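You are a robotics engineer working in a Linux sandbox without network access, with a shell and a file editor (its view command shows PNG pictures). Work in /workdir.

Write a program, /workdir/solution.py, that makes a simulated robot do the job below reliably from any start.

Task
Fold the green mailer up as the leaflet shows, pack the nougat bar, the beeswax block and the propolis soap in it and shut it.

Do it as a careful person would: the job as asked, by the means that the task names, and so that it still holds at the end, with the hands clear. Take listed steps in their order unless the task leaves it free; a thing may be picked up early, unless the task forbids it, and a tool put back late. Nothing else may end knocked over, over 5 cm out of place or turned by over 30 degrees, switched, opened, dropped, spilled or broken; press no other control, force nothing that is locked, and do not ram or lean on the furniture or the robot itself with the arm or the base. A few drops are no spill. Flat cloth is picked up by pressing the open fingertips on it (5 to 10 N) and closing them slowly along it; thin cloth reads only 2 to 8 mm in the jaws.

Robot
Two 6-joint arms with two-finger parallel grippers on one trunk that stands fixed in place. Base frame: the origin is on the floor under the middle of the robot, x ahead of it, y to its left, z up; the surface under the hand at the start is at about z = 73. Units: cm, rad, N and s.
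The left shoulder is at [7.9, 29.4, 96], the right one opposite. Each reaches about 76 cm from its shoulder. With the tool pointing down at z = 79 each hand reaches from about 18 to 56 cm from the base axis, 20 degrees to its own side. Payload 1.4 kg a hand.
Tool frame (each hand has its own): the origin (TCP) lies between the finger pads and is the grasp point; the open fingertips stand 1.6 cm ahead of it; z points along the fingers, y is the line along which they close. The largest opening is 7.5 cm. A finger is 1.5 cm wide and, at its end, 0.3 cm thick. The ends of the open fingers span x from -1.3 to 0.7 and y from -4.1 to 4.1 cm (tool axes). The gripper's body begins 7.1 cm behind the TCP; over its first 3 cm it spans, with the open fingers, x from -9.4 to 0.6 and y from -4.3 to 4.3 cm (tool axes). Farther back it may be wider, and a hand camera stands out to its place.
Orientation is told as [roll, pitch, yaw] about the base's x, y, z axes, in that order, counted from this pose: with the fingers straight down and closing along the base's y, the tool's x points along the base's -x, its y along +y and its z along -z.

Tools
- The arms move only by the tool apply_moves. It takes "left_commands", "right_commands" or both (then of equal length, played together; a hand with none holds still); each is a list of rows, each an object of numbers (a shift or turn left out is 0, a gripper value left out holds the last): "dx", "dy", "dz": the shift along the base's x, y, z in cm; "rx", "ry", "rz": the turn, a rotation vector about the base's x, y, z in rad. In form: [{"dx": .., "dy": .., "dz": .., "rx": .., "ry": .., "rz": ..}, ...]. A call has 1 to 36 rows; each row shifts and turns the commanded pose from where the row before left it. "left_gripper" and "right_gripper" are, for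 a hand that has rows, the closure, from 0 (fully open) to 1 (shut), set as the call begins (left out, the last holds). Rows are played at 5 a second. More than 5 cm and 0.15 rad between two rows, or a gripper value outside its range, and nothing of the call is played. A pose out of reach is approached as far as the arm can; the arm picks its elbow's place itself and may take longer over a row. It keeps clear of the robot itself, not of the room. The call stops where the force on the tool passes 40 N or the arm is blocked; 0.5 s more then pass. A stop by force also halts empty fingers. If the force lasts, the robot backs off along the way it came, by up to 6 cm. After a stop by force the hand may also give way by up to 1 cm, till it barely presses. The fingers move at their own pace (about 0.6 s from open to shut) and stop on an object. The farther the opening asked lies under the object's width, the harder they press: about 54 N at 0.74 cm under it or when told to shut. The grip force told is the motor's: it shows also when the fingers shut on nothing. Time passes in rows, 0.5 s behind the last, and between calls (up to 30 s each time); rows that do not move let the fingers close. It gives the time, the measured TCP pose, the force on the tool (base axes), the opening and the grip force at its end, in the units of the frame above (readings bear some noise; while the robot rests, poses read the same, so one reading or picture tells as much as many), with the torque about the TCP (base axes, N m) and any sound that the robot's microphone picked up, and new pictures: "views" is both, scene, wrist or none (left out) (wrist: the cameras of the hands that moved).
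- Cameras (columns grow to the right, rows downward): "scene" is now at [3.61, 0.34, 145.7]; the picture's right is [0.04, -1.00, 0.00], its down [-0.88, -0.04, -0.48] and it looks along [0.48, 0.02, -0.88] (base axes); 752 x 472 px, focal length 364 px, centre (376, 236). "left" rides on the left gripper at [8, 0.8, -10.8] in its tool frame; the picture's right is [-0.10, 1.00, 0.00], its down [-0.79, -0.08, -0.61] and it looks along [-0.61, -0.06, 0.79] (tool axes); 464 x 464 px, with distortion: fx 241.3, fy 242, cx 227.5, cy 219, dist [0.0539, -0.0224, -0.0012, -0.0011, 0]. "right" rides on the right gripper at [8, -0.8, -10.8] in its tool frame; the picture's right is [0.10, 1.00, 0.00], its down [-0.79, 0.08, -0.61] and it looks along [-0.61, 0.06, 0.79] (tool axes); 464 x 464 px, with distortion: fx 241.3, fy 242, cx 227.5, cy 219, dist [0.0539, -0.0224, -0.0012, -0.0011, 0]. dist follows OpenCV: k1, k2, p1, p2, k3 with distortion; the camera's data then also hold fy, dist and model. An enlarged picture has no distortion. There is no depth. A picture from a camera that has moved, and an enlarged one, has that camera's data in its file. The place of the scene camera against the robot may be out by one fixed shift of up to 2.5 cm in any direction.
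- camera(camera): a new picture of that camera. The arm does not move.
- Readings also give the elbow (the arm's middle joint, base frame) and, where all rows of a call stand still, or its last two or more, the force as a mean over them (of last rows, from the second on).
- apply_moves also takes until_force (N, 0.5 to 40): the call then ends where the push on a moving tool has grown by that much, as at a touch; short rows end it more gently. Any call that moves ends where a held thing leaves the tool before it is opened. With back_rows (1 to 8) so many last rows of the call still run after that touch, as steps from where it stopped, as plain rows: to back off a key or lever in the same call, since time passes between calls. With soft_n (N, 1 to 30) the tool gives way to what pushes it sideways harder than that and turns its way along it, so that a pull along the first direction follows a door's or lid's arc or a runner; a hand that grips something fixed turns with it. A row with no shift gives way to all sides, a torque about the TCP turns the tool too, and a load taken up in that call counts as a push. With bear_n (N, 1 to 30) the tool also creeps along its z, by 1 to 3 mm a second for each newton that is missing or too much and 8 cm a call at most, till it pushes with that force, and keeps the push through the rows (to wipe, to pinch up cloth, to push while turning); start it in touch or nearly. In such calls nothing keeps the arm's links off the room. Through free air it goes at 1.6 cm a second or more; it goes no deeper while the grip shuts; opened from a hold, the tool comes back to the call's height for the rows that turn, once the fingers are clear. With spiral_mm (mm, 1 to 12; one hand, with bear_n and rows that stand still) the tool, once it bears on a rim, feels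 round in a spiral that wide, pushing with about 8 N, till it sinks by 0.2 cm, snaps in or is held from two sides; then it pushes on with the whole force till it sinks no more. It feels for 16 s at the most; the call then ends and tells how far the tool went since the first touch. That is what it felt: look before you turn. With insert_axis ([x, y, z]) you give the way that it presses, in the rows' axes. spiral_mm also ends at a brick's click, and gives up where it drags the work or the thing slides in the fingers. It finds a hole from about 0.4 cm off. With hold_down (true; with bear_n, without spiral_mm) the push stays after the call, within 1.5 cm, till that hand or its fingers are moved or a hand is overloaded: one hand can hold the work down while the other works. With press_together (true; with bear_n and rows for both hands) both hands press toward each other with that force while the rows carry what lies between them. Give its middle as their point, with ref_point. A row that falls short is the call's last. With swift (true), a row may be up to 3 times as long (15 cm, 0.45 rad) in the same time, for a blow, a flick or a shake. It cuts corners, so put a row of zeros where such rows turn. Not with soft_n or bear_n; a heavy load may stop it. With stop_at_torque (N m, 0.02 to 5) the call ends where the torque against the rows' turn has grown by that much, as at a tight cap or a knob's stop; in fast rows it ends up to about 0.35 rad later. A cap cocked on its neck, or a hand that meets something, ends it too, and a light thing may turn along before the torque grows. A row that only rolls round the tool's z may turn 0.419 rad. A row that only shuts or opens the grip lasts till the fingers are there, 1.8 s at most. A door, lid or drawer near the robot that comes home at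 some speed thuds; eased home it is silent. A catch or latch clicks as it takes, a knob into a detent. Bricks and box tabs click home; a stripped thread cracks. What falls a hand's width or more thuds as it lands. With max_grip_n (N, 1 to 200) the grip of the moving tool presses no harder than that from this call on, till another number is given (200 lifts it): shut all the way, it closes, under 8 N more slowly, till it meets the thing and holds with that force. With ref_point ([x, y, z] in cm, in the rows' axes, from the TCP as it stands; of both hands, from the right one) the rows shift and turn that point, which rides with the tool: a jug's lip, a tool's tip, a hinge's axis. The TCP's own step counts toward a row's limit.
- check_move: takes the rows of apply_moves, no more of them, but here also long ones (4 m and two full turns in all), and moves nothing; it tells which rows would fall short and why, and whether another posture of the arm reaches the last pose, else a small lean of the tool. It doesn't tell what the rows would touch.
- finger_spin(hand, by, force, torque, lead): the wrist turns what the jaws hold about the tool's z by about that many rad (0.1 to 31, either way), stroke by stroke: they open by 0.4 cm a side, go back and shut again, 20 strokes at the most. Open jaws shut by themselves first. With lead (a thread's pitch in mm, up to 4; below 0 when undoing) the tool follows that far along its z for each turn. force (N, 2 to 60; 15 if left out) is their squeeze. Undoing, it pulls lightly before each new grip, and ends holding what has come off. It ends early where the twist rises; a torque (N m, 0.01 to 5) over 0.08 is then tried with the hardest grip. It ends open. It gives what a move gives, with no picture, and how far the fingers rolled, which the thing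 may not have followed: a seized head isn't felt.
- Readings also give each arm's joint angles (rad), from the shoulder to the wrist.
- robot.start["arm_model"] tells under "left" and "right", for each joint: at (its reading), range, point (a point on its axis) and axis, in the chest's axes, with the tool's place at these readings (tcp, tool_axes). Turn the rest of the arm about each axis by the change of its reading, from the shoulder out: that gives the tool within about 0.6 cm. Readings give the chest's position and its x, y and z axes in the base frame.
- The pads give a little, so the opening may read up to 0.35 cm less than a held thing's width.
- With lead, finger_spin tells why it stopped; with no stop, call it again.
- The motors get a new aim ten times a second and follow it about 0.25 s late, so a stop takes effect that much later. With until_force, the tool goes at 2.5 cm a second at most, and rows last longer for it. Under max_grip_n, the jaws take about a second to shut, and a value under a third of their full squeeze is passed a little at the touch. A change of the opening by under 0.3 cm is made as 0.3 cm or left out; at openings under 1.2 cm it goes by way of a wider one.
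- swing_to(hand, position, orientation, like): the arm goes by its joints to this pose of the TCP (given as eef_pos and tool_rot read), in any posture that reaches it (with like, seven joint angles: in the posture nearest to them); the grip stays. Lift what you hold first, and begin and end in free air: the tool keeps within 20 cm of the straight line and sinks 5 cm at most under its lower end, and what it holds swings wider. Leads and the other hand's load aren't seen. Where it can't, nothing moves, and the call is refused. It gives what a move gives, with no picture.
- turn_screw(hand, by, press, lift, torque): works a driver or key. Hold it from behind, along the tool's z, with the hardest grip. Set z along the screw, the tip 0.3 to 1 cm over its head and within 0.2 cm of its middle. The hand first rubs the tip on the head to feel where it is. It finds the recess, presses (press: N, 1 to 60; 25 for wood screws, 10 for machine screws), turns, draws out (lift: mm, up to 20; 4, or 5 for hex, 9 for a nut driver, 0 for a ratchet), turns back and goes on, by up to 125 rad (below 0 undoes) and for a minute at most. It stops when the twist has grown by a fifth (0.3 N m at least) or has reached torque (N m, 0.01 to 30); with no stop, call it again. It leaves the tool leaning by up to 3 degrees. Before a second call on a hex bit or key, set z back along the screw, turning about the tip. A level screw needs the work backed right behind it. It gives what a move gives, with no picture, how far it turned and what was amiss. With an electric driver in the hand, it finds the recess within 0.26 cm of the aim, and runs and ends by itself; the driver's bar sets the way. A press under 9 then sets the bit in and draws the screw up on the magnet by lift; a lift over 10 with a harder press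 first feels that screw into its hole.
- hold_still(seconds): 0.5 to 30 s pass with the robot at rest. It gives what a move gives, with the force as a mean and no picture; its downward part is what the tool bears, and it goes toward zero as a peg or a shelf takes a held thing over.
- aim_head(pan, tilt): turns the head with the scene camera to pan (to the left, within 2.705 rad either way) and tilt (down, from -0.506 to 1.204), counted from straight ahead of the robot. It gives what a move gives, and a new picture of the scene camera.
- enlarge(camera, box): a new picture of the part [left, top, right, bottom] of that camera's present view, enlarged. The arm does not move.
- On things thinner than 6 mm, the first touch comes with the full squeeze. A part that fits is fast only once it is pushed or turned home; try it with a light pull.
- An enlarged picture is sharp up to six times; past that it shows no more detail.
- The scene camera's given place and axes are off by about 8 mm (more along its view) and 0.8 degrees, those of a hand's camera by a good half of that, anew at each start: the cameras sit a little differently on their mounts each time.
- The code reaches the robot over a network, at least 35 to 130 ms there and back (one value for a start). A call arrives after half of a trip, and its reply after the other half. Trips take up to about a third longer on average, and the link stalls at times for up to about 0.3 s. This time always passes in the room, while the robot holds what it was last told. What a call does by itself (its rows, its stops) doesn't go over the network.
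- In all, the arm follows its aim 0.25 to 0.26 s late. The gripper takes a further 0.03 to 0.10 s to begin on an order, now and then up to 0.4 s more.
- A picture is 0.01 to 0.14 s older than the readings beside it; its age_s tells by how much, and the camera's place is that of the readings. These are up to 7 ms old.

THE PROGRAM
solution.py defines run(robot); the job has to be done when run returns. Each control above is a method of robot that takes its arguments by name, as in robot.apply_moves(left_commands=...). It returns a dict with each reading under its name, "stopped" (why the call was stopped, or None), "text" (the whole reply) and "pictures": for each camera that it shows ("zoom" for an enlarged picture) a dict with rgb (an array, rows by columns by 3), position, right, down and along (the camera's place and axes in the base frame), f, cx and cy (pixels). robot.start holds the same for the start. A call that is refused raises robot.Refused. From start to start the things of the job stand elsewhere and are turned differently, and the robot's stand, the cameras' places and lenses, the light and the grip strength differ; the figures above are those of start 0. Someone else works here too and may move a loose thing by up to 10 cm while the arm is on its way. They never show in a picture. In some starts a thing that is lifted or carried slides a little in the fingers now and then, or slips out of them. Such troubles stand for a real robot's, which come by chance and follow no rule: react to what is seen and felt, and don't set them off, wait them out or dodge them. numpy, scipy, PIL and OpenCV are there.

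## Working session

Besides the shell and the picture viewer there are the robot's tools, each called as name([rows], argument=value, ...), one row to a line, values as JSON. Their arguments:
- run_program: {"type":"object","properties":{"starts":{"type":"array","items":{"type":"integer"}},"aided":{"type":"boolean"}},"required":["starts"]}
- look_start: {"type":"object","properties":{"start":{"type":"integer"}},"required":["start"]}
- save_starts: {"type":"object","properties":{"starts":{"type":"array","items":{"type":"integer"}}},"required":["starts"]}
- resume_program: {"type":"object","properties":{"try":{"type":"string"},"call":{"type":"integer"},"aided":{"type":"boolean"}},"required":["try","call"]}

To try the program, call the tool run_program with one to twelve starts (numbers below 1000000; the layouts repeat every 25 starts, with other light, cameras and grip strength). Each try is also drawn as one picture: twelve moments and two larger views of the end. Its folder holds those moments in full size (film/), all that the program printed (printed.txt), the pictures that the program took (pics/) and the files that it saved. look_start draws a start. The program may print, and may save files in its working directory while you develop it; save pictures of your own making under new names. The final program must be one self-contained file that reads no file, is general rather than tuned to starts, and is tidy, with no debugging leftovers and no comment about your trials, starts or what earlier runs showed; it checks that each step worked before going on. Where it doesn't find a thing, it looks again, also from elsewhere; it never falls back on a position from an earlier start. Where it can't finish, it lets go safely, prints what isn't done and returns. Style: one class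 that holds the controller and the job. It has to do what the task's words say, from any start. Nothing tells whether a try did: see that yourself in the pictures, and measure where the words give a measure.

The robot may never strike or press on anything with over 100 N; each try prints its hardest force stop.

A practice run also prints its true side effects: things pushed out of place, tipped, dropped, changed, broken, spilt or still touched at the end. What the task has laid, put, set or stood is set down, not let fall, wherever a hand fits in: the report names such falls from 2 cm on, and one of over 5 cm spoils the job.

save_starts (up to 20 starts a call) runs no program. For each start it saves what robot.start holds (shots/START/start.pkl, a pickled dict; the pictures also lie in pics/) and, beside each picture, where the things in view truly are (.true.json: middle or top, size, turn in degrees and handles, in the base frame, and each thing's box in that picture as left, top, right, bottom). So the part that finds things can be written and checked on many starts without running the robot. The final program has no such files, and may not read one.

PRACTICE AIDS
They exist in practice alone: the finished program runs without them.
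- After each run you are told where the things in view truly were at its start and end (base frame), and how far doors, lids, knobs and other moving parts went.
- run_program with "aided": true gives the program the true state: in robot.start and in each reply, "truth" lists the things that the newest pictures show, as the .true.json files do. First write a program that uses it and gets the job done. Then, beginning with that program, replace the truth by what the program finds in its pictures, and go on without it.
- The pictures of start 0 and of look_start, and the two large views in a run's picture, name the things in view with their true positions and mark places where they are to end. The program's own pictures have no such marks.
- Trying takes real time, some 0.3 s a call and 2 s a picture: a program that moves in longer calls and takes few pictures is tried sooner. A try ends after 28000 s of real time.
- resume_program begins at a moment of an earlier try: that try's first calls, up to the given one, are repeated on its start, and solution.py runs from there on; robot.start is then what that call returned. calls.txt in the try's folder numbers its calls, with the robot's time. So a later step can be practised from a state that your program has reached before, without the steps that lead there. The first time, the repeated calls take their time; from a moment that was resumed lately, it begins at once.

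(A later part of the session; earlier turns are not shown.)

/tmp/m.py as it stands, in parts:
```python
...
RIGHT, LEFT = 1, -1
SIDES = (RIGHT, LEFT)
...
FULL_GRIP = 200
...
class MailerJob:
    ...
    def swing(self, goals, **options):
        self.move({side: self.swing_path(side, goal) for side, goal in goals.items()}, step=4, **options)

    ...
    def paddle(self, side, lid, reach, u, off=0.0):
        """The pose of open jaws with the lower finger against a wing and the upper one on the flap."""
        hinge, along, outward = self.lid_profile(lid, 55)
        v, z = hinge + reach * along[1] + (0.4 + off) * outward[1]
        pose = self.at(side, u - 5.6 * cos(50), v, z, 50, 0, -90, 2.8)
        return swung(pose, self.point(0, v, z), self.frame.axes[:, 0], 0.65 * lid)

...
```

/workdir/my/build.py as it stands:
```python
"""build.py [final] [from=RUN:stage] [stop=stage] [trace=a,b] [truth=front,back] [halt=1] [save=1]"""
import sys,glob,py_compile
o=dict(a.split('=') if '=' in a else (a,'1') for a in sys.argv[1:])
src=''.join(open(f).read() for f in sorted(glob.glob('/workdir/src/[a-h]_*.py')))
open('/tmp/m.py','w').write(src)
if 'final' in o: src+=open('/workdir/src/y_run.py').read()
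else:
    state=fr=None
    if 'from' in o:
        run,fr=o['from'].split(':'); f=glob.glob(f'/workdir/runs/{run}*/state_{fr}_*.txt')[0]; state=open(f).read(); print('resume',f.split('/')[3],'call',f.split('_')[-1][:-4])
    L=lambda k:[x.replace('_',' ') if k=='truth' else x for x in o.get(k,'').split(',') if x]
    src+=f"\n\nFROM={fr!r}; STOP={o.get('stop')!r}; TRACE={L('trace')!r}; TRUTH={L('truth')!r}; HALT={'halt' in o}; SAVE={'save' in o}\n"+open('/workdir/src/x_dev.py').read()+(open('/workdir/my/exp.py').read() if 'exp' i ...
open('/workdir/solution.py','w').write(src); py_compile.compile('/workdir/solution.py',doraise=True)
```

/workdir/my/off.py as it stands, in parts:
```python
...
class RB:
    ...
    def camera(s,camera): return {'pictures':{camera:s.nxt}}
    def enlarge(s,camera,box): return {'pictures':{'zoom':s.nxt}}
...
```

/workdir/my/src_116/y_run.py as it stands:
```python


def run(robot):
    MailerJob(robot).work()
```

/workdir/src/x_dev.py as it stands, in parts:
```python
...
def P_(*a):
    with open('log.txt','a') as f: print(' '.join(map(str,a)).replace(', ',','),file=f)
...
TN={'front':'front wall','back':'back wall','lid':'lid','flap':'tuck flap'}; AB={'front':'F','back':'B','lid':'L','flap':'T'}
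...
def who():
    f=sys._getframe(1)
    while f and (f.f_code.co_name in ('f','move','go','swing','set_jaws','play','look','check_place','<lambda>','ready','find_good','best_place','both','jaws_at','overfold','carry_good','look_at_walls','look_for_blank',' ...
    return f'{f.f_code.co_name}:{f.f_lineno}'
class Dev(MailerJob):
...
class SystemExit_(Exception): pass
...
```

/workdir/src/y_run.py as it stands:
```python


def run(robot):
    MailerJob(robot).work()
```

```bash
cd /workdir; cat src/f_shut.py; sed -n '/== shut_lid/,$p' runs/115_start103/log.txt | cut -c1-140 | head -14
```

```text
    # ---------------------------------------------------------------- packing

    def in_box(self, name):
        """The good's place (u, v, turn) on the box's floor, or None."""
        good = self.find_good(self.mailer_view(), name, self.frame.origin[:2], (10, 16), 0.5)
        if good is None:
            return None
        u, v, _ = self.frame.axes.T @ ([good.x, good.y, TABLE] - self.frame.origin)
        return (u, v, wrap(good.yaw - self.box["yaw"], 180)) if abs(u) < 7 and abs(v) < 4 else None

    def nudge_back(self, side):
        """Spread the jaws in front of the bar, which slides it to the back wall."""
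        self.go(side, (0.5, -2, 3.2, 15, 0, 0), jaws=1)
        self.go(side, (0, -2, 0.9, 15, 0, 0))
        self.go(side, (0, -0.7, 0.9, 15, 0, 0), jaws=4.4, rows=4)
        self.set_jaws(side, 3)

    def pack(self, name):
        self.centre_box()
        self.locate_good(name)
        grasp = self.approach(name, for_packing=True)
        if grasp is None:
            self.park(name)
            grasp = self.approach(name, for_packing=True)
        if grasp is None:
            raise Failure(f"the {name} cannot be taken well")
        side, good, is_bar = grasp.side, self.goods[name], not self.packed
        taken = [np.sign(u) for u, _, _ in list(self.packed.values())[1:]]
        u, v = (0, 1) if is_bar else (3.4 * side * (-taken[0] if taken else side), -1)

        def over(u, v, z):
            x, y, _ = self.point(side * u, v, 0)
            return np.array([x, y, side * wrap(self.box["yaw"] + 90)]), z

        start, (beside, _) = np.array([good.x, good.y, grasp.turn]), over(19, v - 1, 0)
        way = [(start + (beside - start) * share, 3) for share in (0.25, 0.5, 0.75, 1)]
        way += [over(15, v - 1, 6.8), over(u, v, 6.8), over(u, v, 2)]
        self.take(name, grasp)
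        self.carry_good(name, grasp, [self.grasp_pose(grasp, *spot) for spot in way])
        self.carry_good(name, grasp, self.grasp_pose(grasp, *over(u, v, 0.85)), step=0.6)
        self.release(0.5)
        self.withdraw(side, 2.4)
        if is_bar:
            self.nudge_back(side)
        self.go(side, (u + 1, -1, 8, 15, 0, 0), (18, -3, 12, 25, 0, -20))
        self.ready(side)
        self.look()
        place = self.in_box(name)
        if place is not None:
            self.packed[name] = place

    def pack_goods(self):
        for name in GOODS:
            self.repeat(lambda: self.pack(name), lambda: name in self.packed, self.look, tries=4)
            self.todo.remove(f"pack the {name}")

    # ---------------------------------------------------------------- the lid

    def lid_frame(self, lid, flap=None):
        """A frame on the lid's hinge with z along the lid, or the like on the flap's hinge."""
        origin, axes = self.point(0, HALF_DEPTH, WALL_HEIGHT), self.frame.axes @ rotation([lid * RAD, 0, 0])
        if flap is None:
            return Frame(origin, axes)
        return Frame(origin + LID_LENGTH * axes[:, 2], axes @ rotation([flap * RAD, 0, 0]))

    def on_wing(self, side, lid, wing, out, reach, height, back=0):
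        """The pose of jaws round a wing, `reach` from its crease and `height` up the lid."""
        frame = self.lid_frame(lid)
        pose = self.at(side, WING_HINGE + reach + back * sin(out), 0, height + back * cos(out), out, 0, 0, frame=frame)
        return swung(pose, self.point(side * WING_HINGE, 0, 0, frame), frame.axes[:, 2], -side * wing)

    def fold_lid_parts(self):
        """Fold both wings and the flap far in, each while the other hand holds the lid by a wing."""
        def holding(side, lid, wing, back=0):
            return self.on_wing(side, lid, wing, 70, 1.5, 5.2, back)

        def folding(side, lid, wing, off=0):
            return self.on_wing(side, lid, wing, 38, 2 + off, 5)

        def on_flap(lid, flap, back=0, u=3.5):
            return self.at(LEFT, u + back * sin(50), 0, 1.8 + back * cos(50), 50, 0, 0, frame=self.lid_frame(lid, flap))

        def overfold(side):
            self.move({side: [folding(side, -8, wing) for wing in (0, 30, 60, 90, 120, 143)]})
            self.move({side: [folding(side, -8, wing) for wing in (120, 95, 68)]})

        self.centre_box()
        lid, left, right = self.box["lid"], self.box["left wing"], self.box["right wing"]
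        self.swing({LEFT: self.on_wing(LEFT, lid, left, 52, 1.5, 5.2, 8), RIGHT: folding(RIGHT, lid, right, 8)},
                   jaws=4, grip=FULL_GRIP)
        self.move({LEFT: holding(LEFT, lid, left), RIGHT: folding(RIGHT, lid, right)})
        self.move({LEFT: holding(LEFT, lid, left), RIGHT: folding(RIGHT, lid, right)}, jaws=0, rows=4)
        self.move({LEFT: holding(LEFT, -8, 0), RIGHT: folding(RIGHT, -8, 0)})
        overfold(RIGHT)
        self.set_jaws(RIGHT, 2)
        self.move({RIGHT: holding(RIGHT, -8, 68)})
        self.set_jaws(RIGHT, 0)
        self.move({RIGHT: holding(RIGHT, -8, 55)})
        self.set_jaws(LEFT, 2)
        self.move({LEFT: folding(LEFT, -8, 0)})
        self.set_jaws(LEFT, 0)
        overfold(LEFT)
        self.set_jaws(LEFT, 2.5)
        self.move({LEFT: [folding(LEFT, -8, 68, 5), folding(LEFT, -8, 30, 7), on_flap(-8, 0, u=14), on_flap(-8, 0, u=9)]})
        self.move({LEFT: on_flap(-8, 0)}, jaws=4)
        self.set_jaws(LEFT, 0, rows=4)
        for stages in (((-15, 20, 55), (-25, 50, 55), (-32, 80, 55), (-35, 103, 55)),
                       ((-25, 80, 55), (-10, 55, 60), (0, 52, 68))):
            self.move({RIGHT: [holding(RIGHT, lid, wing) for lid, _, wing in stages],
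                       LEFT: [on_flap(lid, flap) for lid, flap, _ in stages]})
        self.move({RIGHT: holding(RIGHT, 0, 68), LEFT: on_flap(0, 52)}, jaws=2.5, rows=3)
        self.move({RIGHT: holding(RIGHT, 0, 68, 6), LEFT: on_flap(0, 52, 7)})
        self.move({side: self.at(side, 17, -2, 12, 25, -10) for side in SIDES}, jaws=0)
        self.box.update({"lid": -12, "flap": 50, "left wing": 68, "right wing": 68})
        self.look_at_open_lid()

    def look_at_open_lid(self):
        self.look({"lid": (-40, 30), "flap": (0, 90), "left wing": (0, 100), "right wing": (0, 100)})

    def crease_lid(self):
        def creased():
            return min(self.box["left wing"], self.box["right wing"]) > 50 and self.box["flap"] > 35

        self.repeat(self.fold_lid_parts, creased, self.look_at_open_lid)

    def look_from_side(self, **expected):
        """From above, a lid looks alike at two angles; the left hand's camera sees it from the side."""
        self.box.update(expected)
        self.swing({LEFT: self.at(LEFT, 19, -4, 10, 50)}, jaws=0, grip=FULL_GRIP)
        seen, _ = self.track(self.hand_view(LEFT)[0], self.box, {"lid": (-30, 93), "flap": (40, 115)})
        self.ready(LEFT)
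        self.look(lid=seen["lid"], flap=seen["flap"])

    @staticmethod
    def lid_profile(lid, flap):
        """In the (v, z) plane: the flap's hinge, and the directions along and out of the lid and the flap."""
        along, outward = (np.array([(-sin(a), cos(a)) for a in (lid, lid + flap)]),
                          np.array([(cos(a), sin(a)) for a in (lid, lid + flap)]))
        return np.array([HALF_DEPTH, WALL_HEIGHT]) + LID_LENGTH * along[0], along, outward

    def paddle(self, side, lid, reach, u, off=0.0):
        """The pose of open jaws with the lower finger against a wing and the upper one on the flap."""
        hinge, along, outward = self.lid_profile(lid, 55)
        v, z = hinge + reach * along[1] + (0.4 + off) * outward[1]
        pose = self.at(side, u - 5.6 * cos(50), v, z, 50, 0, -90, 2.8)
        return swung(pose, self.point(0, v, z), self.frame.axes[:, 0], 0.65 * lid)

    def lower_lid(self):
        """Both hands squeeze the wings in and bring the lid down till the wings are inside the walls."""
        def both(*stages, **options):
            self.move({side: [self.paddle(side, *stage) for stage in stages] for side in SIDES}, **options)

        def reach(lid):
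            return np.interp(lid, (0, 30, 58), (3, 2.1, 1.7))

        start = self.box["lid"]
        self.swing({side: self.paddle(side, start, reach(start), 16, 1.2) for side in SIDES}, jaws=5.6, grip=FULL_GRIP)
        both((start, reach(start), 10.5, 1.2))
        self.check_place(1.5)
        both((start, reach(start), 8, 1), (start, reach(start), 6.6, 0.5), step=0.7)
        both(*((lid, reach(lid), 6.6) for lid in (-3, 6, 18, 30, 44) if lid > start), (58, 1.7, 7.2), step=0.7)
        self.move({RIGHT: [self.paddle(RIGHT, 58, 1.4, 8, 1), self.paddle(RIGHT, 58, 1.4, 14, 2),
                           self.at(RIGHT, 12, -2, 14, 35, -5, -50)]}, step=1.5)
        self.box.update({"flap": 68, "left wing": 90, "right wing": 90})
        self.check_place(2, {"lid": (-20, 58)}, lid=49)
        if self.box["lid"] < 30:
            raise Failure("the lid did not come down")

    def wedge(self, lid, flap, reach, gap, opening, effort=0.0, down=0.0, bias=(0, 0), lift=0.0):
        """Poses for the right jaws astride the flap's crease and for the left hand as a backstop.

        The front finger is on the flap, `reach` from its crease; the back one is `gap` off the lid.
        """
        hinge, along, outward = self.lid_profile(lid, flap)
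        front = hinge + reach * along[1] + 0.1 * outward[1]
        rise = (hinge - front) @ outward[0] + 0.3 + gap
        span = rise * outward[0] - np.sqrt(opening ** 2 - rise ** 2) * along[0]
        force = -effort * RAD * min(flap - 50, 0.47 * flap + 5) / reach * outward[1] - down * outward[0] + bias
        return {RIGHT: self.at(RIGHT, 1.5, front[0], front[1] + lift, 22, -np.arctan2(span[1], span[0]) / RAD, 0,
                               opening / 2, (0, *force)),
                LEFT: self.at(LEFT, -0.5, 5.25, 4, 55, 5, push=(0, -0.85 * max(force[0], 0), 0))}

    def tuck_flap(self):
        """Bend the flap in behind the front wall while the lid goes down."""
        self.move({RIGHT: [self.at(RIGHT, 10, -3, 14, 28, -10, -10), self.wedge(51, 66, 2.9, 1, 6.2, lift=3.5)[RIGHT]]},
                  jaws=6.2)
        poses = self.wedge(51, 68, 2.9, 1, 6.2, 17, 1)
        self.move({RIGHT: poses[RIGHT]}, step=1)
        self.move({LEFT: [self.paddle(LEFT, 58, 1.7, 8, 1), self.paddle(LEFT, 58, 1.7, 14, 2), self.at(LEFT, 13, 7, 8, 55)]})
        self.go(LEFT, (9, 7.5, 5, 55, 5), (-0.5, 6.5, 4, 55, 5), jaws=0)
        self.move(poses, step=1)
        bias = np.zeros(2)
        for stage in ((54, 85, 2.9, 0.2, 5.2, 17, 1), (55, 102, 2.9, 0, 4.4, 17, 2), (56, 113, 2.9, -0.2, 3.7, 17, 3.5),
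                      (61, 113, 2.9, -0.5, 3.7, 17, 4.5), (67, 111, 2.7, -0.6, 3.7, 15, 4.5),
                      (73, 106, 2.2, -0.6, 3.7, 10, 4.5), (79, 97, 1.7, -0.6, 3.7, 3, 4)):
            poses = self.wedge(*stage, bias)
            self.move(poses, jaws={RIGHT: stage[4]}, rows=4)
            bias = bias - 2 * (self.frame.axes.T @ (self.true_pose(RIGHT).place - poses[RIGHT].place))[1:]
        self.move({RIGHT: self.at(RIGHT, 1.5, -6, 7, 22, -18, 0, 3), LEFT: self.at(LEFT, -0.5, 6.5, 4, 55, 5)},
                  jaws={RIGHT: 6}, step=1)
        self.move({RIGHT: self.at(RIGHT, 2, -6.5, 11, 22, -18, 0, 3), LEFT: self.at(LEFT, 14, 7, 8, 55)})
        self.move({RIGHT: self.at(RIGHT, 15, -2, 14, 45, -10, -30), LEFT: self.at(LEFT, 20, 2, 12, 40)})
        self.look_from_side(lid=76, flap=98)

    def press_lid(self):
        slant = 20, -10, -30
        self.swing({RIGHT: self.at(RIGHT, 2, -3, 12, *slant)}, jaws=0, grip=FULL_GRIP)
        self.go(RIGHT, (0, -3, 8.5, *slant))
        self.go(RIGHT, (0, -3.2, 5.3, *slant), (0, -3.2, 4.6, *slant), step=0.7)
        self.go(RIGHT, (0, -3, 8, *slant), (15, -2, 12, 45, -10))
        self.ready(RIGHT)
        self.look_from_side(lid=90, flap=90)

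    def shut_lid(self):
        def close():
            if self.box["lid"] < 20:
                self.look_at_open_lid()
                self.crease_lid()
                self.centre_box()
            if self.box["lid"] < 60:
                self.lower_lid()
                self.tuck_flap()
            if self.box["lid"] >= 60:
                self.press_lid()

        self.repeat(close, lambda: self.box["lid"] > 83, self.look_from_side, tries=5)
        self.todo.remove("shut the mailer")

    # ---------------------------------------------------------------- the job

    def check_place(self, limit, ranges=None, **expected):
        """Look again, and fail if the mailer is no longer where the hands expect it."""
        before = self.box_place()
        self.look(ranges, **expected)
        shift = wrap(self.box_place() - before)
        if np.hypot(*shift[:2]) + abs(shift[2]) / 6 > limit:
            raise Failure("the mailer has moved")

    def withdraw(self, side, distance):
        """Draw the hand back along its fingers."""
        pose = self.aim[side]
        self.move({side: Pose(pose.place - distance * pose.axes[:, 2], pose.axes)})

    def let_go(self):
        """Set down what is held, open the jaws and take both hands up and aside."""
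        if self.held:
            self.attempt(self.put_back)
            self.held = None
        for side in sorted(SIDES, key=lambda side: -self.tip(side)[2]):
            self.aim[side] = self.true_pose(side)
            self.attempt(lambda: self.set_jaws(side, min(FULL_OPENING, self.read(side, "width") + 2.5)))
            self.attempt(lambda: self.withdraw(side, np.clip(11 - self.tip(side)[2], 0.1, 9)))
            self.attempt(lambda: self.ready(side))

    def attempt(self, step):
        try:
            step()
        except (Failure, self.robot.Refused) as trouble:
            print(f"going on: {trouble}")

    def repeat(self, step, done, look_again, tries=3):
        """Do a step until its check holds; after trouble, let go and look again."""
        for _ in range(tries):
            if done():
                return
            try:
                step()
            except Failure as trouble:
                print(f"trying again: {trouble}")
                self.let_go()
                look_again()
        if not done():
            raise Failure("a step did not work after several tries")

    def survey(self):
        self.stand_aside()
        self.reading = self.robot.aim_head(pan=0, tilt=1.07)
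        self.find_mailer()
        self.note_backdrop()
        self.table_edge = np.vstack(self.outlines(self.box))[:, 0].min()
        self.home = np.clip(self.table_edge + 7.5, 40, 41.5)
        self.calibrate(STATIONS[:6])

    def recalibrate(self):
        self.calibrate(STATIONS[6:])

    def stages(self):
        return [self.survey, self.clear_table, self.lay_sideways, self.recalibrate, self.fold_ends,
                self.face_front, self.fold_ears_and_sides, self.lock_sides, self.pack_goods, self.crease_lid,
                self.shut_lid]

    def work(self):
        try:
            for stage in self.stages():
                stage()
        except (Failure, self.robot.Refused) as trouble:
            print(f"stopped: {trouble}; not done: {', '.join(self.todo)}")
            self.let_go()
== shut_lid call 427 t 632.2
 L428 close:1671 [41.0,0.1,-87.4] 0.86 d[-0.7,0.3,0.6] L=-10 T=54/50 Lt(90/82) Lw=68/67 Rt(90/78) Ri(90/101) Rw=70/69
 L431 lower_lid:1613 [41.0,0.1,-87.3] 0.85 d[-0.7,0.3,0.7] Lt(90/82) Rt(90/78) Ri(90/101)
 L435 lower_lid:1619 [41.0,-0.0,-87.6] 0.79 d[-0.7,0.2,0.4] L=-5/1 T(68/50) Lt(90/82) Lw(90/71) Rt(90/78) Rw(90/70)
 LET GO 435 Failure('the lid did not come down')
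 L445 look_from_side:1586 [41.1,0.1,-87.5] 0.79 d[-0.6,0.3,0.5] Lt(90/82) Lw(90/71) Rt(90/78) Ri(90/101) Rw(90/70)
  side d[-0.6,0.3,0.5] L=4 T=50/50 Lt(90/82) Lw(90/71) Rt(90/78) Ri(90/101) Rw(90/70)
 L446 close:1671 [41.0,0.1,-87.5] 0.83 d[-0.7,0.3,0.5] L=2 T=49/50 Lt(90/82) Lw=71/71 Rt(90/78) Ri(90/101) Rw=71/70
 L449 lower_lid:1613 [41.0,0.1,-87.4] 0.83 d[-0.7,0.3,0.6] Lt(90/82) Rt(90/78) Ri(90/101)
 L453 lower_lid:1619 [41.0,-0.0,-87.6] 0.79 d[-0.7,0.1,0.4] L=-4/2 T(68/50) Lt(90/82) Lw(90/71) Rt(90/78) Rw(90/70)
 LET GO 453 Failure('the lid did not come down')
 L463 look_from_side:1586 [41.1,0.1,-87.5] 0.79 d[-0.6,0.2,0.5] Lt(90/82) Lw(90/71) Rt(90/78) Ri(90/101) Rw(90/70)
  side d[-0.6,0.2,0.5] L=4 T=50/50 Lt(90/82) Lw(90/71) Rt(90/78) Ri(90/101) Rw(90/70)
 L464 close:1671 [41.1,0.1,-87.4] 0.83 d[-0.6,0.2,0.6] L=3 T=49/50 Lt(90/82) Lw=71/71 Rt(90/78) Ri(90/101) Rw=71/70
```

```bash
cd /workdir && grep -n "left top\|right top" src/*.py | head; python my/build.py from=115_start103:shut_lid halt trace=lower_lid truth=lid,flap,left_wing,right_wing >/dev/null; cat > my/exp.py <<'E'
_m=Dev.move
def move(self,paths,*a,**k):
    if who().startswith('lower_lid') and k.get('step')==.7:
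        n=len(paths[RIGHT])
        for i in range(n):
            _m(self,{d:p[i] for d,p in paths.items()},*a,**k)
            if i%2: self.robot.camera(camera='right')
    else: _m(self,paths,*a,**k)
Dev.move=move
E
python my/build.py from=115_start103:shut_lid halt exp trace=lower_lid truth=lid,flap
```

```text
src/x_dev.py:78:        P_('  WALLS',s.robot.n,tag,*(f"{AB[k]}={s.robot.tr[TN[k]]['now']:.1f}" for k in ('front','back','right top') if TN[k] in fr),'t',s.robot.tr['green mailer']['tilt'])
resume 115_start103 call 427
```

resume_program(try="115_start103", call=427, aided=true)

```text
start 103: the program ran to its end; ended at 652 s after 35 calls; force stops 0; side effects: none; picture: runs/130_start103/film.png
truly, at the start (base frame, cm): green mailer middle [38.0, -0.6, 73.1], turned -79.0 degrees; nougat bar middle [59.1, 16.4, 73.8], turned 119.0 degrees; green mailer inside top [38.3, -0.6, 73.3], turned -79.0 degrees; beeswax block middle [46.9, 19.9, 73.8], turned -128.0 degrees; propolis soap middle [57.5, -19.3, 73.9], turned 123.0 degrees; green mailer left inner wall middle [34.8, 15.2, 73.1], turned to 0.0 degrees (shut 90.0, open 0.0); green mailer left wall top middle [35.3, 12.6, 73.1], turned to -0.0 degrees (shut 90.0, open 0.0); green mailer left outer wall middle [35.8, 9.9, 73.1], turned to -0.0 degrees (shut 90.0, open 0.0); green mailer left back ear middle [42.8, 10.5, 73.1], turned to 0.0 degrees (shut 90.0, open 0.0); green mailer left front ear middle [29.2, 7.8, 73.1], turned to -0.0 degrees (shut 90.0, open 0.0); green mailer left lid wing middle [49.9, 10.8, 73.1], turned to 0.0 degrees (shut 90.0, open 0.0); green mailer front wall middle [31.1, -2.0, 73.1], turned to 0.0 degrees (shut 90.0, open 0.0); green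 mailer right front ear middle [33.1, -11.8, 73.1], turned to -0.0 degrees (shut 90.0, open 0.0); green mailer back wall middle [44.9, 0.8, 73.1], turned to -0.0 degrees (shut 90.0, open 0.0); green mailer right outer wall middle [40.1, -11.2, 73.1], turned to -0.0 degrees (shut 90.0, open 0.0); green mailer lid middle [51.6, 2.1, 73.1], turned to -0.0 degrees (shut 90.0, open 0.0)
truly, at the end (base frame, cm): green mailer middle [41.7, -0.2, 73.1], turned -88.0 degrees; nougat bar middle [44.8, -0.3, 74.1], turned 92.0 degrees; green mailer inside top [42.1, -0.2, 73.3], turned -88.0 degrees; beeswax block middle [40.2, 2.9, 74.1], turned 94.0 degrees; propolis soap middle [40.5, -3.6, 74.2], turned -87.0 degrees; green mailer left wall top middle [41.3, 7.8, 78.0], turned to 82.1 degrees (shut 90.0, open 0.0); green mailer left lid wing middle [44.1, 7.7, 82.4], turned to 70.7 degrees (shut 90.0, open 0.0); green mailer left front ear middle [38.6, 7.7, 75.4], turned to 89.4 degrees (shut 90.0, open 0.0); green mailer left inner wall middle [41.3, 7.4, 75.7], turned to 96.9 degrees (shut 90.0, open 0.0); green mailer left outer wall middle [41.3, 8.2, 75.6], turned to 89.5 degrees (shut 90.0, open 0.0); green mailer right lid wing middle [44.7, -7.9, 82.4], turned to 69.7 degrees (shut 90.0, open 0.0); green mailer front wall middle [37.0, -0.4, 75.5], turned to 89.6 degrees (shut 90.0, open 0.0); green mailer lid middle [46.0, 0.0, 82.4], turned to 1.5 degrees (shut 90.0, open 0.0); green mailer tuck flap middle [44.2, -0.1, 88.1], turned to 49.8 degrees (shut 90.0, open 0.0); green mailer right wall top middle [42.0, -8.2, 78.0], turned to 78.3 degrees (shut 90.0, open 0.0); green mailer back wall middle [46.2, 0.0, 75.6], turned to 91.2 degrees (shut 90.0, open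 0.0)
truly, parts that move: green mailer left inner wall turns from 90 (shut) to 0 (open) degrees: 0 at the start, 0 to 111.5 on the way, 96.9 at the end; green mailer left wall top turns from 90 (shut) to 0 (open) degrees: -0 at the start, -0 to 99.3 on the way, 82.1 at the end; green mailer left outer wall turns from 90 (shut) to 0 (open) degrees: -0 at the start, -0 to 90.5 on the way, 89.5 at the end; green mailer left back ear turns from 90 (shut) to 0 (open) degrees: 0 at the start, 0 to 91.6 on the way, 89.4 at the end; green mailer left front ear turns from 90 (shut) to 0 (open) degrees: -0 at the start, -0 to 91.7 on the way, 89.4 at the end; green mailer left lid wing turns from 90 (shut) to 0 (open) degrees: 0 at the start, -2.3 to 136.8 on the way, 70.7 at the end; green mailer front wall turns from 90 (shut) to 0 (open) degrees: 0 at the start, 0 to 93.1 on the way, 89.6 at the end; green mailer right front ear turns from 90 (shut) to 0 (open) degrees: -0 at the start, -0 to 97.3 on the way, 89.4 at the end
trying again: the lid did not come down
```

```bash
cd /workdir && cut -c1-170 runs/130*/log.txt | head -30; ls runs/130*/pics | tr '\n' ' '
```

```text
== shut_lid call 427 t 0
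 L428 close:1699 [41.0,0.1,-87.4] 0.85 d[-0.7,0.3,0.6] L=-10 T=53 Lt(90/82) Lw=68/67 Rt(90/78) Ri(90/101) Rw=70/69
  432 lower_lid:1639 r[14.1,4.6,14.8] e[-0.1,-0.4,-0.1] F[-1,-6,1] w5.7 l[14.1,5.0,15.1] e[-0.1,0.0,0.2] F[-1,-6,1] w5.6 T=50
  434 lower_lid:1640 r[8.7,4.6,14.7] e[-0.0,-0.3,-0.1] F[-1,-2,-1] w5.7 l[8.6,4.9,15.1] e[-0.1,-0.0,0.2] F[0,-1,1] w5.6 L=-12 T=50
 L435 lower_lid:1641 [41.0,0.1,-87.4] 0.85 d[-0.7,0.3,0.6] Lt(90/82) Rt(90/78) Ri(90/101)
  437 lower_lid:1642 r[6.2,4.6,14.6] e[-0.0,-0.2,-0.2] F[0,3,0] w5.7 l[6.1,4.9,15.0] e[-0.1,0.1,0.2] F[0,1,0] w5.6 L=-12 T=50
  439 lower_lid:1642 r[5.1,4.3,14.2] e[0.3,-0.2,-0.2] F[3,6,1] w5.7 l[5.0,4.5,14.2] e[0.2,-0.0,-0.2] F[4,-2,0] w5.6 L=-10 T=51
  442 lower_lid:1643 r[5.0,2.7,13.6] e[0.1,-0.2,-0.3] F[1,4,0] w5.6 l[5.0,3.0,13.7] e[0.2,0.1,-0.2] F[3,4,0] w5.6 L=-2 T=58
  444 lower_lid:1643 r[5.0,1.5,13.3] e[0.1,-0.1,-0.1] F[2,6,0] w5.6 l[5.0,1.6,13.3] e[0.2,-0.0,-0.1] F[1,6,-1] w5.6 L=6 T=58
  447 lower_lid:1643 r[4.9,0.0,12.4] e[0.1,-0.1,-0.1] F[2,3,1] w5.6 l[4.9,0.0,12.4] e[0.1,-0.0,-0.1] F[2,4,0] w5.6 L=16 T=60
  449 lower_lid:1643 r[4.8,-1.4,11.3] e[0.0,-0.2,0.0] F[2,4,0] w5.6 l[4.8,-1.2,11.3] e[-0.0,0.0,0.1] F[1,3,-1] w5.6 L=22 T=70
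  452 lower_lid:1643 r[4.6,-2.9,9.7] e[-0.2,-0.4,0.1] F[0,4,-1] w5.6 l[4.6,-2.5,9.9] e[-0.2,-0.0,0.3] F[0,3,0] w5.6 L=23 T=82
  456 lower_lid:1643 r[5.3,-3.7,7.8] e[-0.1,-0.3,0.1] F[0,1,1] w5.5 l[5.2,-3.4,8.0] e[-0.2,-0.0,0.3] F[0,0,3] w5.6
  459 lower_lid:1644 r[11.8,-2.3,13.9] e[-0.2,-0.3,-0.1] F[0,-5,0] w5.5 L=2 T=50
 L460 lower_lid:1647 [41.0,-0.1,-87.7] 0.80 d[-0.7,0.1,0.3] L=-4/2 T(68/50) Lt(90/82) Lw(90/71) Rt(90/78) Rw(90/70)
 LET GO 460 Failure('the lid did not come down')
d[-0.7,0.1,0.3] T(68/50) Lt(90/82) Lw(90/71) Rt(90/78) Rw(90/70)
END 461 651.6 1
F=90 B=91 L=2 T=50 Lfe=89 Lo=90 Lt=82 Li=97 Lw=71 Rt=78 Rw=70
477_zoom.json 477_zoom.png 478_zoom.json 478_zoom.png 480_scene.json 480_scene.png 481_right.json 481_right.png 482_left.json 482_left.png 484_scene.json 484_scene.png 485_zoom.json 485_zoom.png 487_scene.json 487_scene.png 489_scene.json 489_scene.png 490_right.json 490_right.png 492_scene.json 492_scene.png 494_scene.json 494_scene.png 495_right.json 495_right.png 497_scene.json 497_scene.png 499_scene.json 499_scene.png 500_right.json 500_right.png 502_scene.json 502_scene.png 504_scene.json 504_scene.png 505_right.json 505_right.png 506_left.json 506_left.png 507_right.json 507_right.png 509_scene.json 509_scene.png 510_zoom.json 510_zoom.png 511_zoom.json 511_zoom.png 512_scene.json 512_scene.png 
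```

```bash
cd /workdir && python - <<'E'
from PIL import Image
import numpy as np
d='runs/130_start103/pics/'
ims=[Image.open(d+f).crop((290,150,470,330)).resize((464,464),Image.LANCZOS) for f in ('494_scene.png','499_scene.png')]+[Image.open(d+f) for f in ('500_right.png','506_left.png')]
M=Image.new('RGB',(928,928))
for i,m in enumerate(ims): M.paste(m,(464*(i%2),464*(i//2)))
M.save('my/m.png')
E
grep -o '"left lid wing[^}]*}' runs/130_start103/pics/*.json | head -2; ls runs/130_start103
```

```text
calls.txt
film
film.png
log.txt
pics
printed.txt
solution.py
state_shut_lid_427.txt
```

View /workdir/my/m.png

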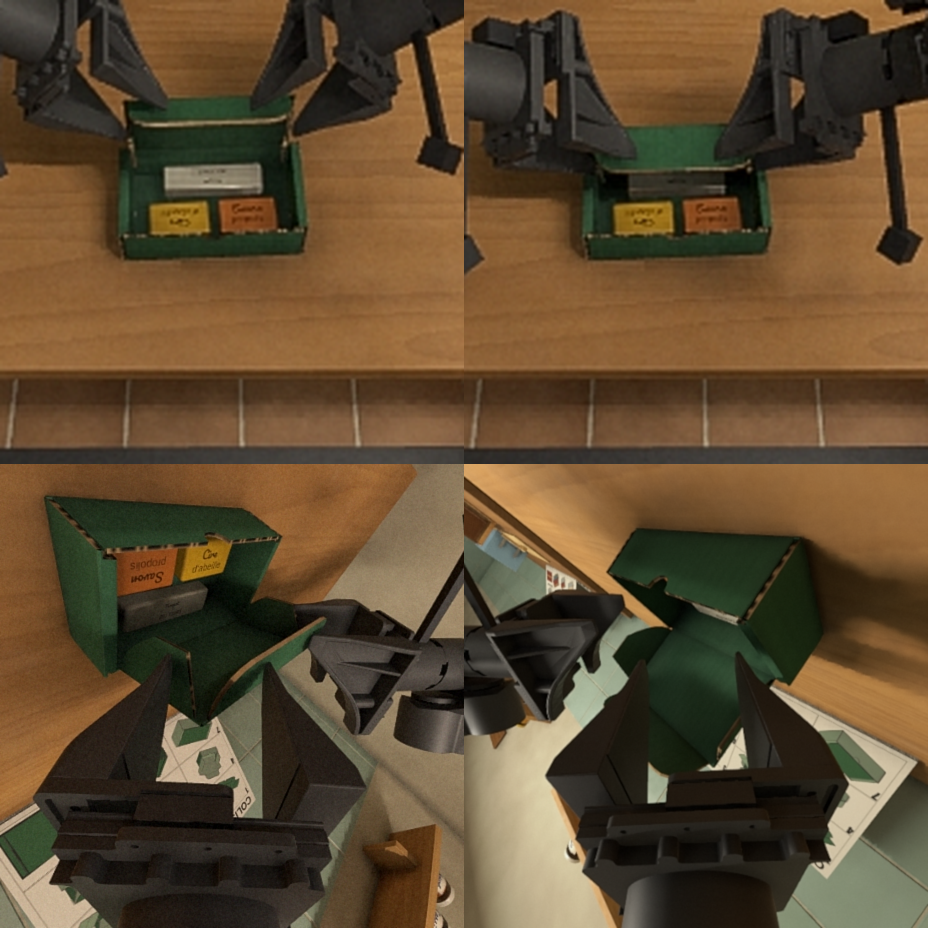

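```bash
cd /workdir && cat > my/exp.py <<'E'
_m=Dev.move
def move(self,paths,*a,**k):
    if who().startswith('lower_lid') and k.get('step')==.7:
        n=len(paths[RIGHT])
        for i in range(n):
            _m(self,{d:p[i] for d,p in paths.items()},*a,**k)
            fr=set()
            for c in ('scene','right','left'): self.robot.camera(camera=c); fr|=self.robot.fresh
            self.robot.enlarge(camera='scene',box=[310,170,440,290]); fr|=self.robot.fresh
            P_(self.robot.n,*(f"{AB[k]}={self.robot.tr[TN[k]]['now']:.0f}" for k in ('lid','flap','left wing','right wing','back','right top','left top') if TN[k] in fr),self.robot.tr['green mailer']['centre'],self.robot.tr['green mailer']['tilt'])
    else: _m(self,paths,*a,**k)
Dev.move=move
E
python my/build.py from=115_start103:shut_lid halt exp
```

```text
resume 115_start103 call 427
```

resume_program(try="115_start103", call=427, aided=true)

```text
start 103: the program ran to its end; ended at 654 s after 48 calls; force stops 0; side effects: none; picture: runs/131_start103/film.png
truly, at the start (base frame, cm): green mailer middle [38.0, -0.6, 73.1], turned -79.0 degrees; nougat bar middle [59.1, 16.4, 73.8], turned 119.0 degrees; green mailer inside top [38.3, -0.6, 73.3], turned -79.0 degrees; beeswax block middle [46.9, 19.9, 73.8], turned -128.0 degrees; propolis soap middle [57.5, -19.3, 73.9], turned 123.0 degrees; green mailer left inner wall middle [34.8, 15.2, 73.1], turned to 0.0 degrees (shut 90.0, open 0.0); green mailer left wall top middle [35.3, 12.6, 73.1], turned to -0.0 degrees (shut 90.0, open 0.0); green mailer left outer wall middle [35.8, 9.9, 73.1], turned to -0.0 degrees (shut 90.0, open 0.0); green mailer left back ear middle [42.8, 10.5, 73.1], turned to 0.0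 degrees (shut 90.0, open 0.0); green mailer left front ear middle [29.2, 7.8, 73.1], turned to -0.0 degrees (shut 90.0, open 0.0); green mailer left lid wing middle [49.9, 10.8, 73.1], turned to 0.0 degrees (shut 90.0, open 0.0); green mailer front wall middle [31.1, -2.0, 73.1], turned to 0.0 degrees (shut 90.0, open 0.0); green mailer right front ear middle [33.1, -11.8, 73.1], turned to -0.0 degrees (shut 90.0, open 0.0); green mailer back wall middle [44.9, 0.8, 73.1], turned to -0.0 degrees (shut 90.0, open 0.0); green mailer right outer wall middle [40.1, -11.2, 73.1], turned to -0.0 degrees (shut 90.0, open 0.0); green mailer lid middle [51.6, 2.1, 73.1], turned to -0.0 degrees (shut 90.0, open 0.0)
truly, at the end (base frame, cm): green mailer middle [41.7, -0.2, 73.1], turned -88.0 degrees; nougat bar middle [44.8, -0.3, 74.1], turned 92.0 degrees; green mailer inside top [42.1, -0.2, 73.3], turned -88.0 degrees; beeswax block middle [40.2, 2.9, 74.1], turned 94.0 degrees; propolis soap middle [40.5, -3.6, 74.2], turned -87.0 degrees; green mailer left wall top middle [41.4, 7.8, 78.0], turned to 82.1 degrees (shut 90.0, open 0.0); green mailer left front ear middle [38.7, 7.7, 75.4], turned to 89.4 degrees (shut 90.0, open 0.0); green mailer left lid wing middle [44.2, 7.7, 82.4], turned to 70.7 degrees (shut 90.0, open 0.0); green mailer left inner wall middle [41.4, 7.5, 75.7], turned to 96.9 degrees (shut 90.0, open 0.0); green mailer left outer wall middle [41.4, 8.2, 75.6], turned to 89.4 degrees (shut 90.0, open 0.0); green mailer right lid wing middle [44.8, -7.8, 82.4], turned to 69.8 degrees (shut 90.0, open 0.0); green mailer front wall middle [37.0, -0.4, 75.5], turned to 89.6 degrees (shut 90.0, open 0.0); green mailer lid middle [46.0, 0.0, 82.4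], turned to 1.2 degrees (shut 90.0, open 0.0); green mailer tuck flap middle [44.2, -0.1, 88.2], turned to 49.8 degrees (shut 90.0, open 0.0); green mailer right wall top middle [42.0, -8.2, 78.0], turned to 78.3 degrees (shut 90.0, open 0.0); green mailer back wall middle [46.3, 0.0, 75.6], turned to 91.1 degrees (shut 90.0, open 0.0)
truly, parts that move: green mailer left inner wall turns from 90 (shut) to 0 (open) degrees: 0 at the start, 0 to 96.9 on the way, 96.9 at the end; green mailer left wall top turns from 90 (shut) to 0 (open) degrees: -0 at the start, -0 to 82.1 on the way, 82.1 at the end; green mailer left outer wall turns from 90 (shut) to 0 (open) degrees: -0 at the start, -0 to 89.4 on the way, 89.4 at the end; green mailer left back ear turns from 90 (shut) to 0 (open) degrees: 0 at the start, 0 to 89.4 on the way, 89.4 at the end; green mailer left front ear turns from 90 (shut) to 0 (open) degrees: -0 at the start, -0 to 89.4 on the way, 89.4 at the end; green mailer left lid wing turns from 90 (shut) to 0 (open) degrees: 0 at the start, 0 to 101.6 on the way, 70.7 at the end; green mailer front wall turns from 90 (shut) to 0 (open) degrees: 0 at the start, 0 to 89.6 on the way, 89.6 at the end; green mailer right front ear turns from 90 (shut) to 0 (open) degrees: -0 at the start, -0 to 89.4 on the way, 89.4 at the end
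trying again: the lid did not come down
```

```bash
cd /workdir && cut -c1-170 runs/131*/log.txt | grep -v "^ L" | head -12; ls runs/131*/pics | grep "zoom.png" | tr '\n' ' '
```

```text
== shut_lid call 427 t 0
436 L=-12 T=50 Lw=67 Rw=70 B=91 Rt=78 Lt=82 [41.7,-0.2,73.1] 0
441 L=-10 T=51 Lw=93 Rw=97 Rt=78 Lt=82 [41.7,-0.2,73.1] 0
446 L=-2 T=60 Lw=96 Rw=102 Rt=78 Lt=82 [41.7,-0.2,73.1] 0
451 L=5 T=60 Lw=98 Rw=104 Rt=78 Lt=82 [41.7,-0.2,73.1] 0
456 L=15 T=61 Lw=102 Rw=105 Rt=78 Lt=82 [41.7,-0.2,73.1] 0
461 L=21 T=70 Lw=101 Rw=102 Rt=78 Lt=82 [41.7,-0.2,73.1] 0
466 L=22 T=82 Lw=101 Rw=95 Rt=78 Lt=82 [41.7,-0.2,73.1] 0
471 Lw=71 Rw=70 Rt=78 Lt=82 [41.7,-0.2,73.1] 0
d[-0.7,0.1,0.2] L(-13/1) T(68/50) Lt(90/82) Lw(90/71) Rt(90/78) Rw(90/70)
END 474 653.5 1
F=90 B=91 L=1 T=50 Lfe=89 Lo=89 Lt=82 Li=97 Lw=71 Rt=78 Rw=70
478_zoom.png 479_zoom.png 482_zoom.png 487_zoom.png 492_zoom.png 497_zoom.png 502_zoom.png 507_zoom.png 512_zoom.png 517_zoom.png 522_zoom.png 524_zoom.png 525_zoom.png 
```

```bash
cd /workdir && ls runs/131*/pics | sed -n '30,70p' | grep png | tr '\n' ' '; python - <<'E'
from PIL import Image
import numpy as np,glob
d='runs/131_start103/pics/'
fs=['507_zoom.png','512_zoom.png','510_right.png','511_left.png']
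M=Image.new('RGB',(1000,1000))
for i,f in enumerate(fs):
    m=Image.open(d+f).convert('RGB')
    if 'zoom' not in f: m=m.crop((40,20,400,380))
    m=m.resize((500,500),Image.LANCZOS); a=(np.asarray(m)/255.)**0.6*255
    M.paste(Image.fromarray(a.astype('uint8')),(500*(i%2),500*(i//2)))
M.save('my/m.png')
E
```

```text
497_zoom.png 499_scene.png 500_right.png 501_left.png 502_zoom.png 504_scene.png 505_right.png 506_left.png 507_zoom.png 509_scene.png 510_right.png 511_left.png 512_zoom.png 514_scene.png 515_right.png 516_left.png 517_zoom.png 519_scene.png 520_right.png 521_left.png 522_zoom.png 
```

View /workdir/my/m.png

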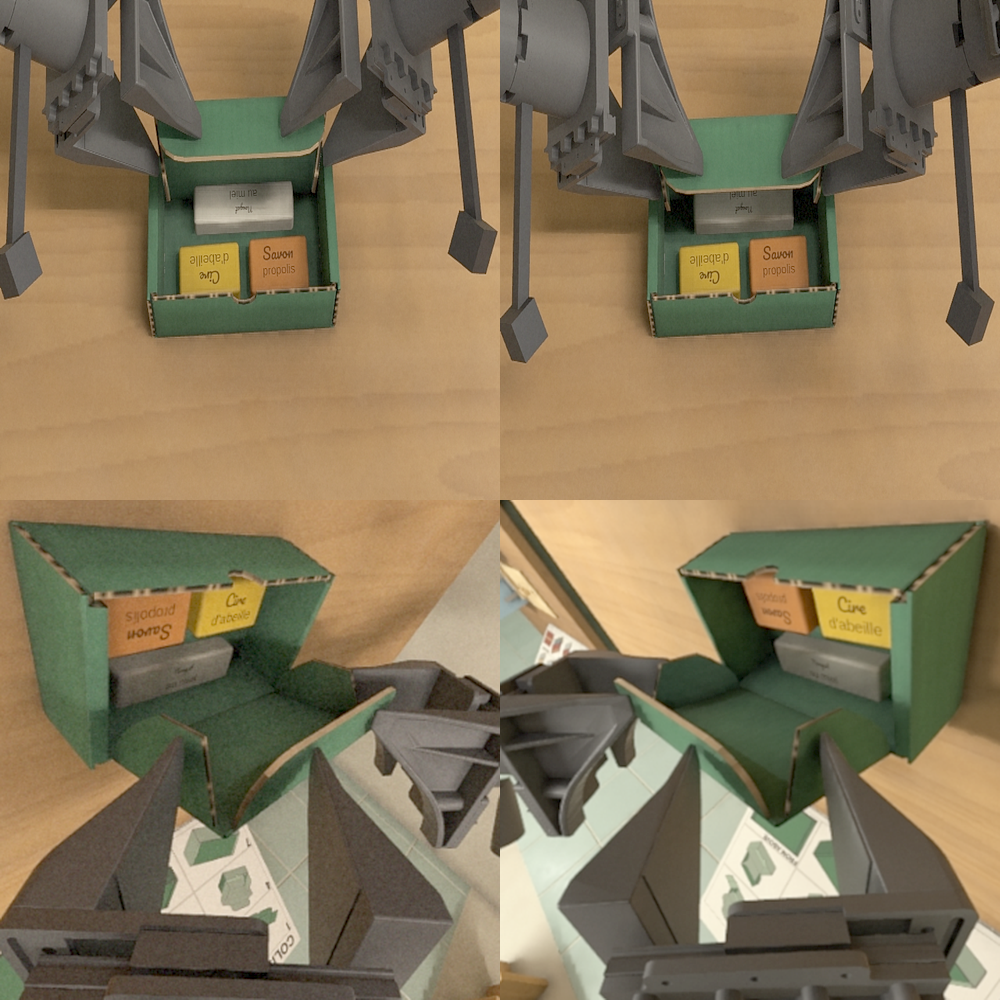

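```bash
cd /workdir && cat > my/exp.py <<'E'
def lower_lid(self):
    def both(*stages, **options):
        self.move({side: [self.paddle(side, *stage) for stage in stages] for side in SIDES}, **options)
    def show(tag):
        fr=set()
        for c in ('scene','right','left'): self.robot.camera(camera=c); fr|=self.robot.fresh
        P_(tag,*(f"{AB[k]}={self.robot.tr[TN[k]]['now']:.0f}" for k in ('lid','flap','left wing','right wing') if TN[k] in fr),self.robot.tr['green mailer']['centre'][:2],self.robot.tr['green mailer']['tilt'])
    start=self.box['lid']
    self.swing({side: self.paddle(side, start, 3, 16, 1.2) for side in SIDES}, jaws=5.6, grip=FULL_GRIP)
    both((start,3,10.5,1.2)); both((start,3,8,1),(start,3,6.6,.5),step=.7)
    for st in ((-3,2.6,6.7),(6,2,6.8),(18,1.3,6.9),(30,.8,6.9),(44,.6,6.9),(54,.8,7.2)):
        both(st,step=.7); show(st)
    raise SystemExit_()
Dev.lower_lid=lower_lid
E
python my/build.py from=115_start103:shut_lid halt exp
```

```text
resume 115_start103 call 427
```

resume_program(try="115_start103", call=427, aided=true)

```text
start 103: the program ran to its end; ended at 648 s after 29 calls; force stops 0; side effects: parcel flap is still touched; parcel right dust is still touched; parcel left dust is still touched; picture: runs/132_start103/film.png
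truly, at the start (base frame, cm): green mailer middle [38.0, -0.6, 73.1], turned -79.0 degrees; nougat bar middle [59.1, 16.4, 73.8], turned 119.0 degrees; green mailer inside top [38.3, -0.6, 73.3], turned -79.0 degrees; beeswax block middle [46.9, 19.9, 73.8], turned -128.0 degrees; propolis soap middle [57.5, -19.3, 73.9], turned 123.0 degrees; green mailer left inner wall middle [34.8, 15.2, 73.1], turned to 0.0 degrees (shut 90.0, open 0.0); green mailer left wall top middle [35.3, 12.6, 73.1], turned to -0.0 degrees (shut 90.0, open 0.0); green mailer left outer wall middle [35.8, 9.9, 73.1], turned to -0.0 degrees (shut 90.0, open 0.0); green mailer left back ear middle [42.8, 10.5, 73.1], turned to 0.0 degrees (shut 90.0, open 0.0); green mailer left front ear middle [29.2, 7.8, 73.1], turned to -0.0 degrees (shut 90.0, open 0.0); green mailer left lid wing middle [49.9, 10.8, 73.1], turned to 0.0 degrees (shut 90.0, open 0.0); green mailer front wall middle [31.1, -2.0, 73.1], turned to 0.0 degrees (shut 90.0, open 0.0); green mailer right front ear middle [33.1, -11.8, 73.1], turned to -0.0 degrees (shut 90.0, open 0.0); green mailer back wall middle [44.9, 0.8, 73.1], turned to -0.0 degrees (shut 90.0, open 0.0); green mailer right outer wall middle [40.1, -11.2, 73.1], turned to -0.0 degrees (shut 90.0, open 0.0); green mailer lid middle [51.6, 2.1, 73.1], turned to -0.0 degrees (shut 90.0, open 0.0)
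truly, at the end (base frame, cm): green mailer middle [41.7, -0.2, 73.1], turned -88.0 degrees; nougat bar middle [44.8, -0.3, 74.1], turned 92.0 degrees; green mailer inside top [42.1, -0.2, 73.3], turned -88.0 degrees; beeswax block middle [40.3, 2.9, 74.1], turned 94.0 degrees; propolis soap middle [40.6, -3.6, 74.2], turned -87.0 degrees; green mailer left lid wing middle [42.0, 6.9, 80.7], turned to 93.9 degrees (shut 90.0, open 0.0); green mailer right lid wing middle [42.5, -7.3, 80.7], turned to 92.8 degrees (shut 90.0, open 0.0); green mailer left wall top middle [41.4, 7.8, 78.0], turned to 82.1 degrees (shut 90.0, open 0.0); green mailer right wall top middle [42.0, -8.2, 78.0], turned to 78.3 degrees (shut 90.0, open 0.0); green mailer tuck flap middle [39.4, -0.3, 84.3], turned to 84.7 degrees (shut 90.0, open 0.0); green mailer right front ear middle [39.3, -8.3, 75.4], turned to 89.4 degrees (shut 90.0, open 0.0); green mailer left front ear middle [38.7, 7.7, 75.4], turned to 89.4 degrees (shut 90.0, open 0.0); green mailer right inner wall middle [42.0, -7.8, 75.8], turned to 100.6 degrees (shut 90.0, open 0.0); green mailer left inner wall middle [41.4, 7.4, 75.7], turned to 96.9 degrees (shut 90.0, open 0.0); green mailer right outer wall middle [42.1, -8.5, 75.6], turned to 89.5 degrees (shut 90.0, open 0.0); green mailer left outer wall middle [41.4, 8.2, 75.6], turned to 89.5 degrees (shut 90.0, open 0.0)
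truly, parts that move: green mailer left inner wall turns from 90 (shut) to 0 (open) degrees: 0 at the start, 0 to 96.9 on the way, 96.9 at the end; green mailer left wall top turns from 90 (shut) to 0 (open) degrees: -0 at the start, -0 to 82.1 on the way, 82.1 at the end; green mailer left outer wall turns from 90 (shut) to 0 (open) degrees: -0 at the start, -0 to 89.5 on the way, 89.5 at the end; green mailer left back ear turns from 90 (shut) to 0 (open) degrees: 0 at the start, 0 to 89.4 on the way, 89.4 at the end; green mailer left front ear turns from 90 (shut) to 0 (open) degrees: -0 at the start, -0 to 89.4 on the way, 89.4 at the end; green mailer left lid wing turns from 90 (shut) to 0 (open) degrees: 0 at the start, 0 to 97.4 on the way, 93.9 at the end; green mailer front wall turns from 90 (shut) to 0 (open) degrees: 0 at the start, 0 to 0 on the way, 0 at the end; green mailer right front ear turns from 90 (shut) to 0 (open) degrees: -0 at the start, -0 to 89.4 on the way, 89.4 at the end
```

```bash
cd /workdir && cut -c1-170 runs/132*/log.txt | grep -v "^ L" | head -12
```

```text
== shut_lid call 427 t 0
(-3,2.6,6.7) L=-5 T=64 Lw=94 Rw=101 [41.7,-0.2] 0
(6,2,6.8) L=1 T=70 Lw=93 Rw=102 [41.7,-0.2] 0
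(18,1.3,6.9) L=9 T=74 Lw=91 Rw=102 [41.7,-0.2] 0
(30,0.8,6.9) L=18 T=79 Lw=94 Rw=101 [41.7,-0.2] 0
(44,0.6,6.9) L=29 T=81 Lw=97 Rw=99 [41.7,-0.2] 0
(54,0.8,7.2) T=85 Lw=94 Rw=93 [41.7,-0.2] 0
END 455 647.6 1
T=85 Lfe=89 Lo=90 Lt=82 Li=97 Lw=94 Rfe=89 Ro=90 Rt=78 Ri=101 Rw=93
```

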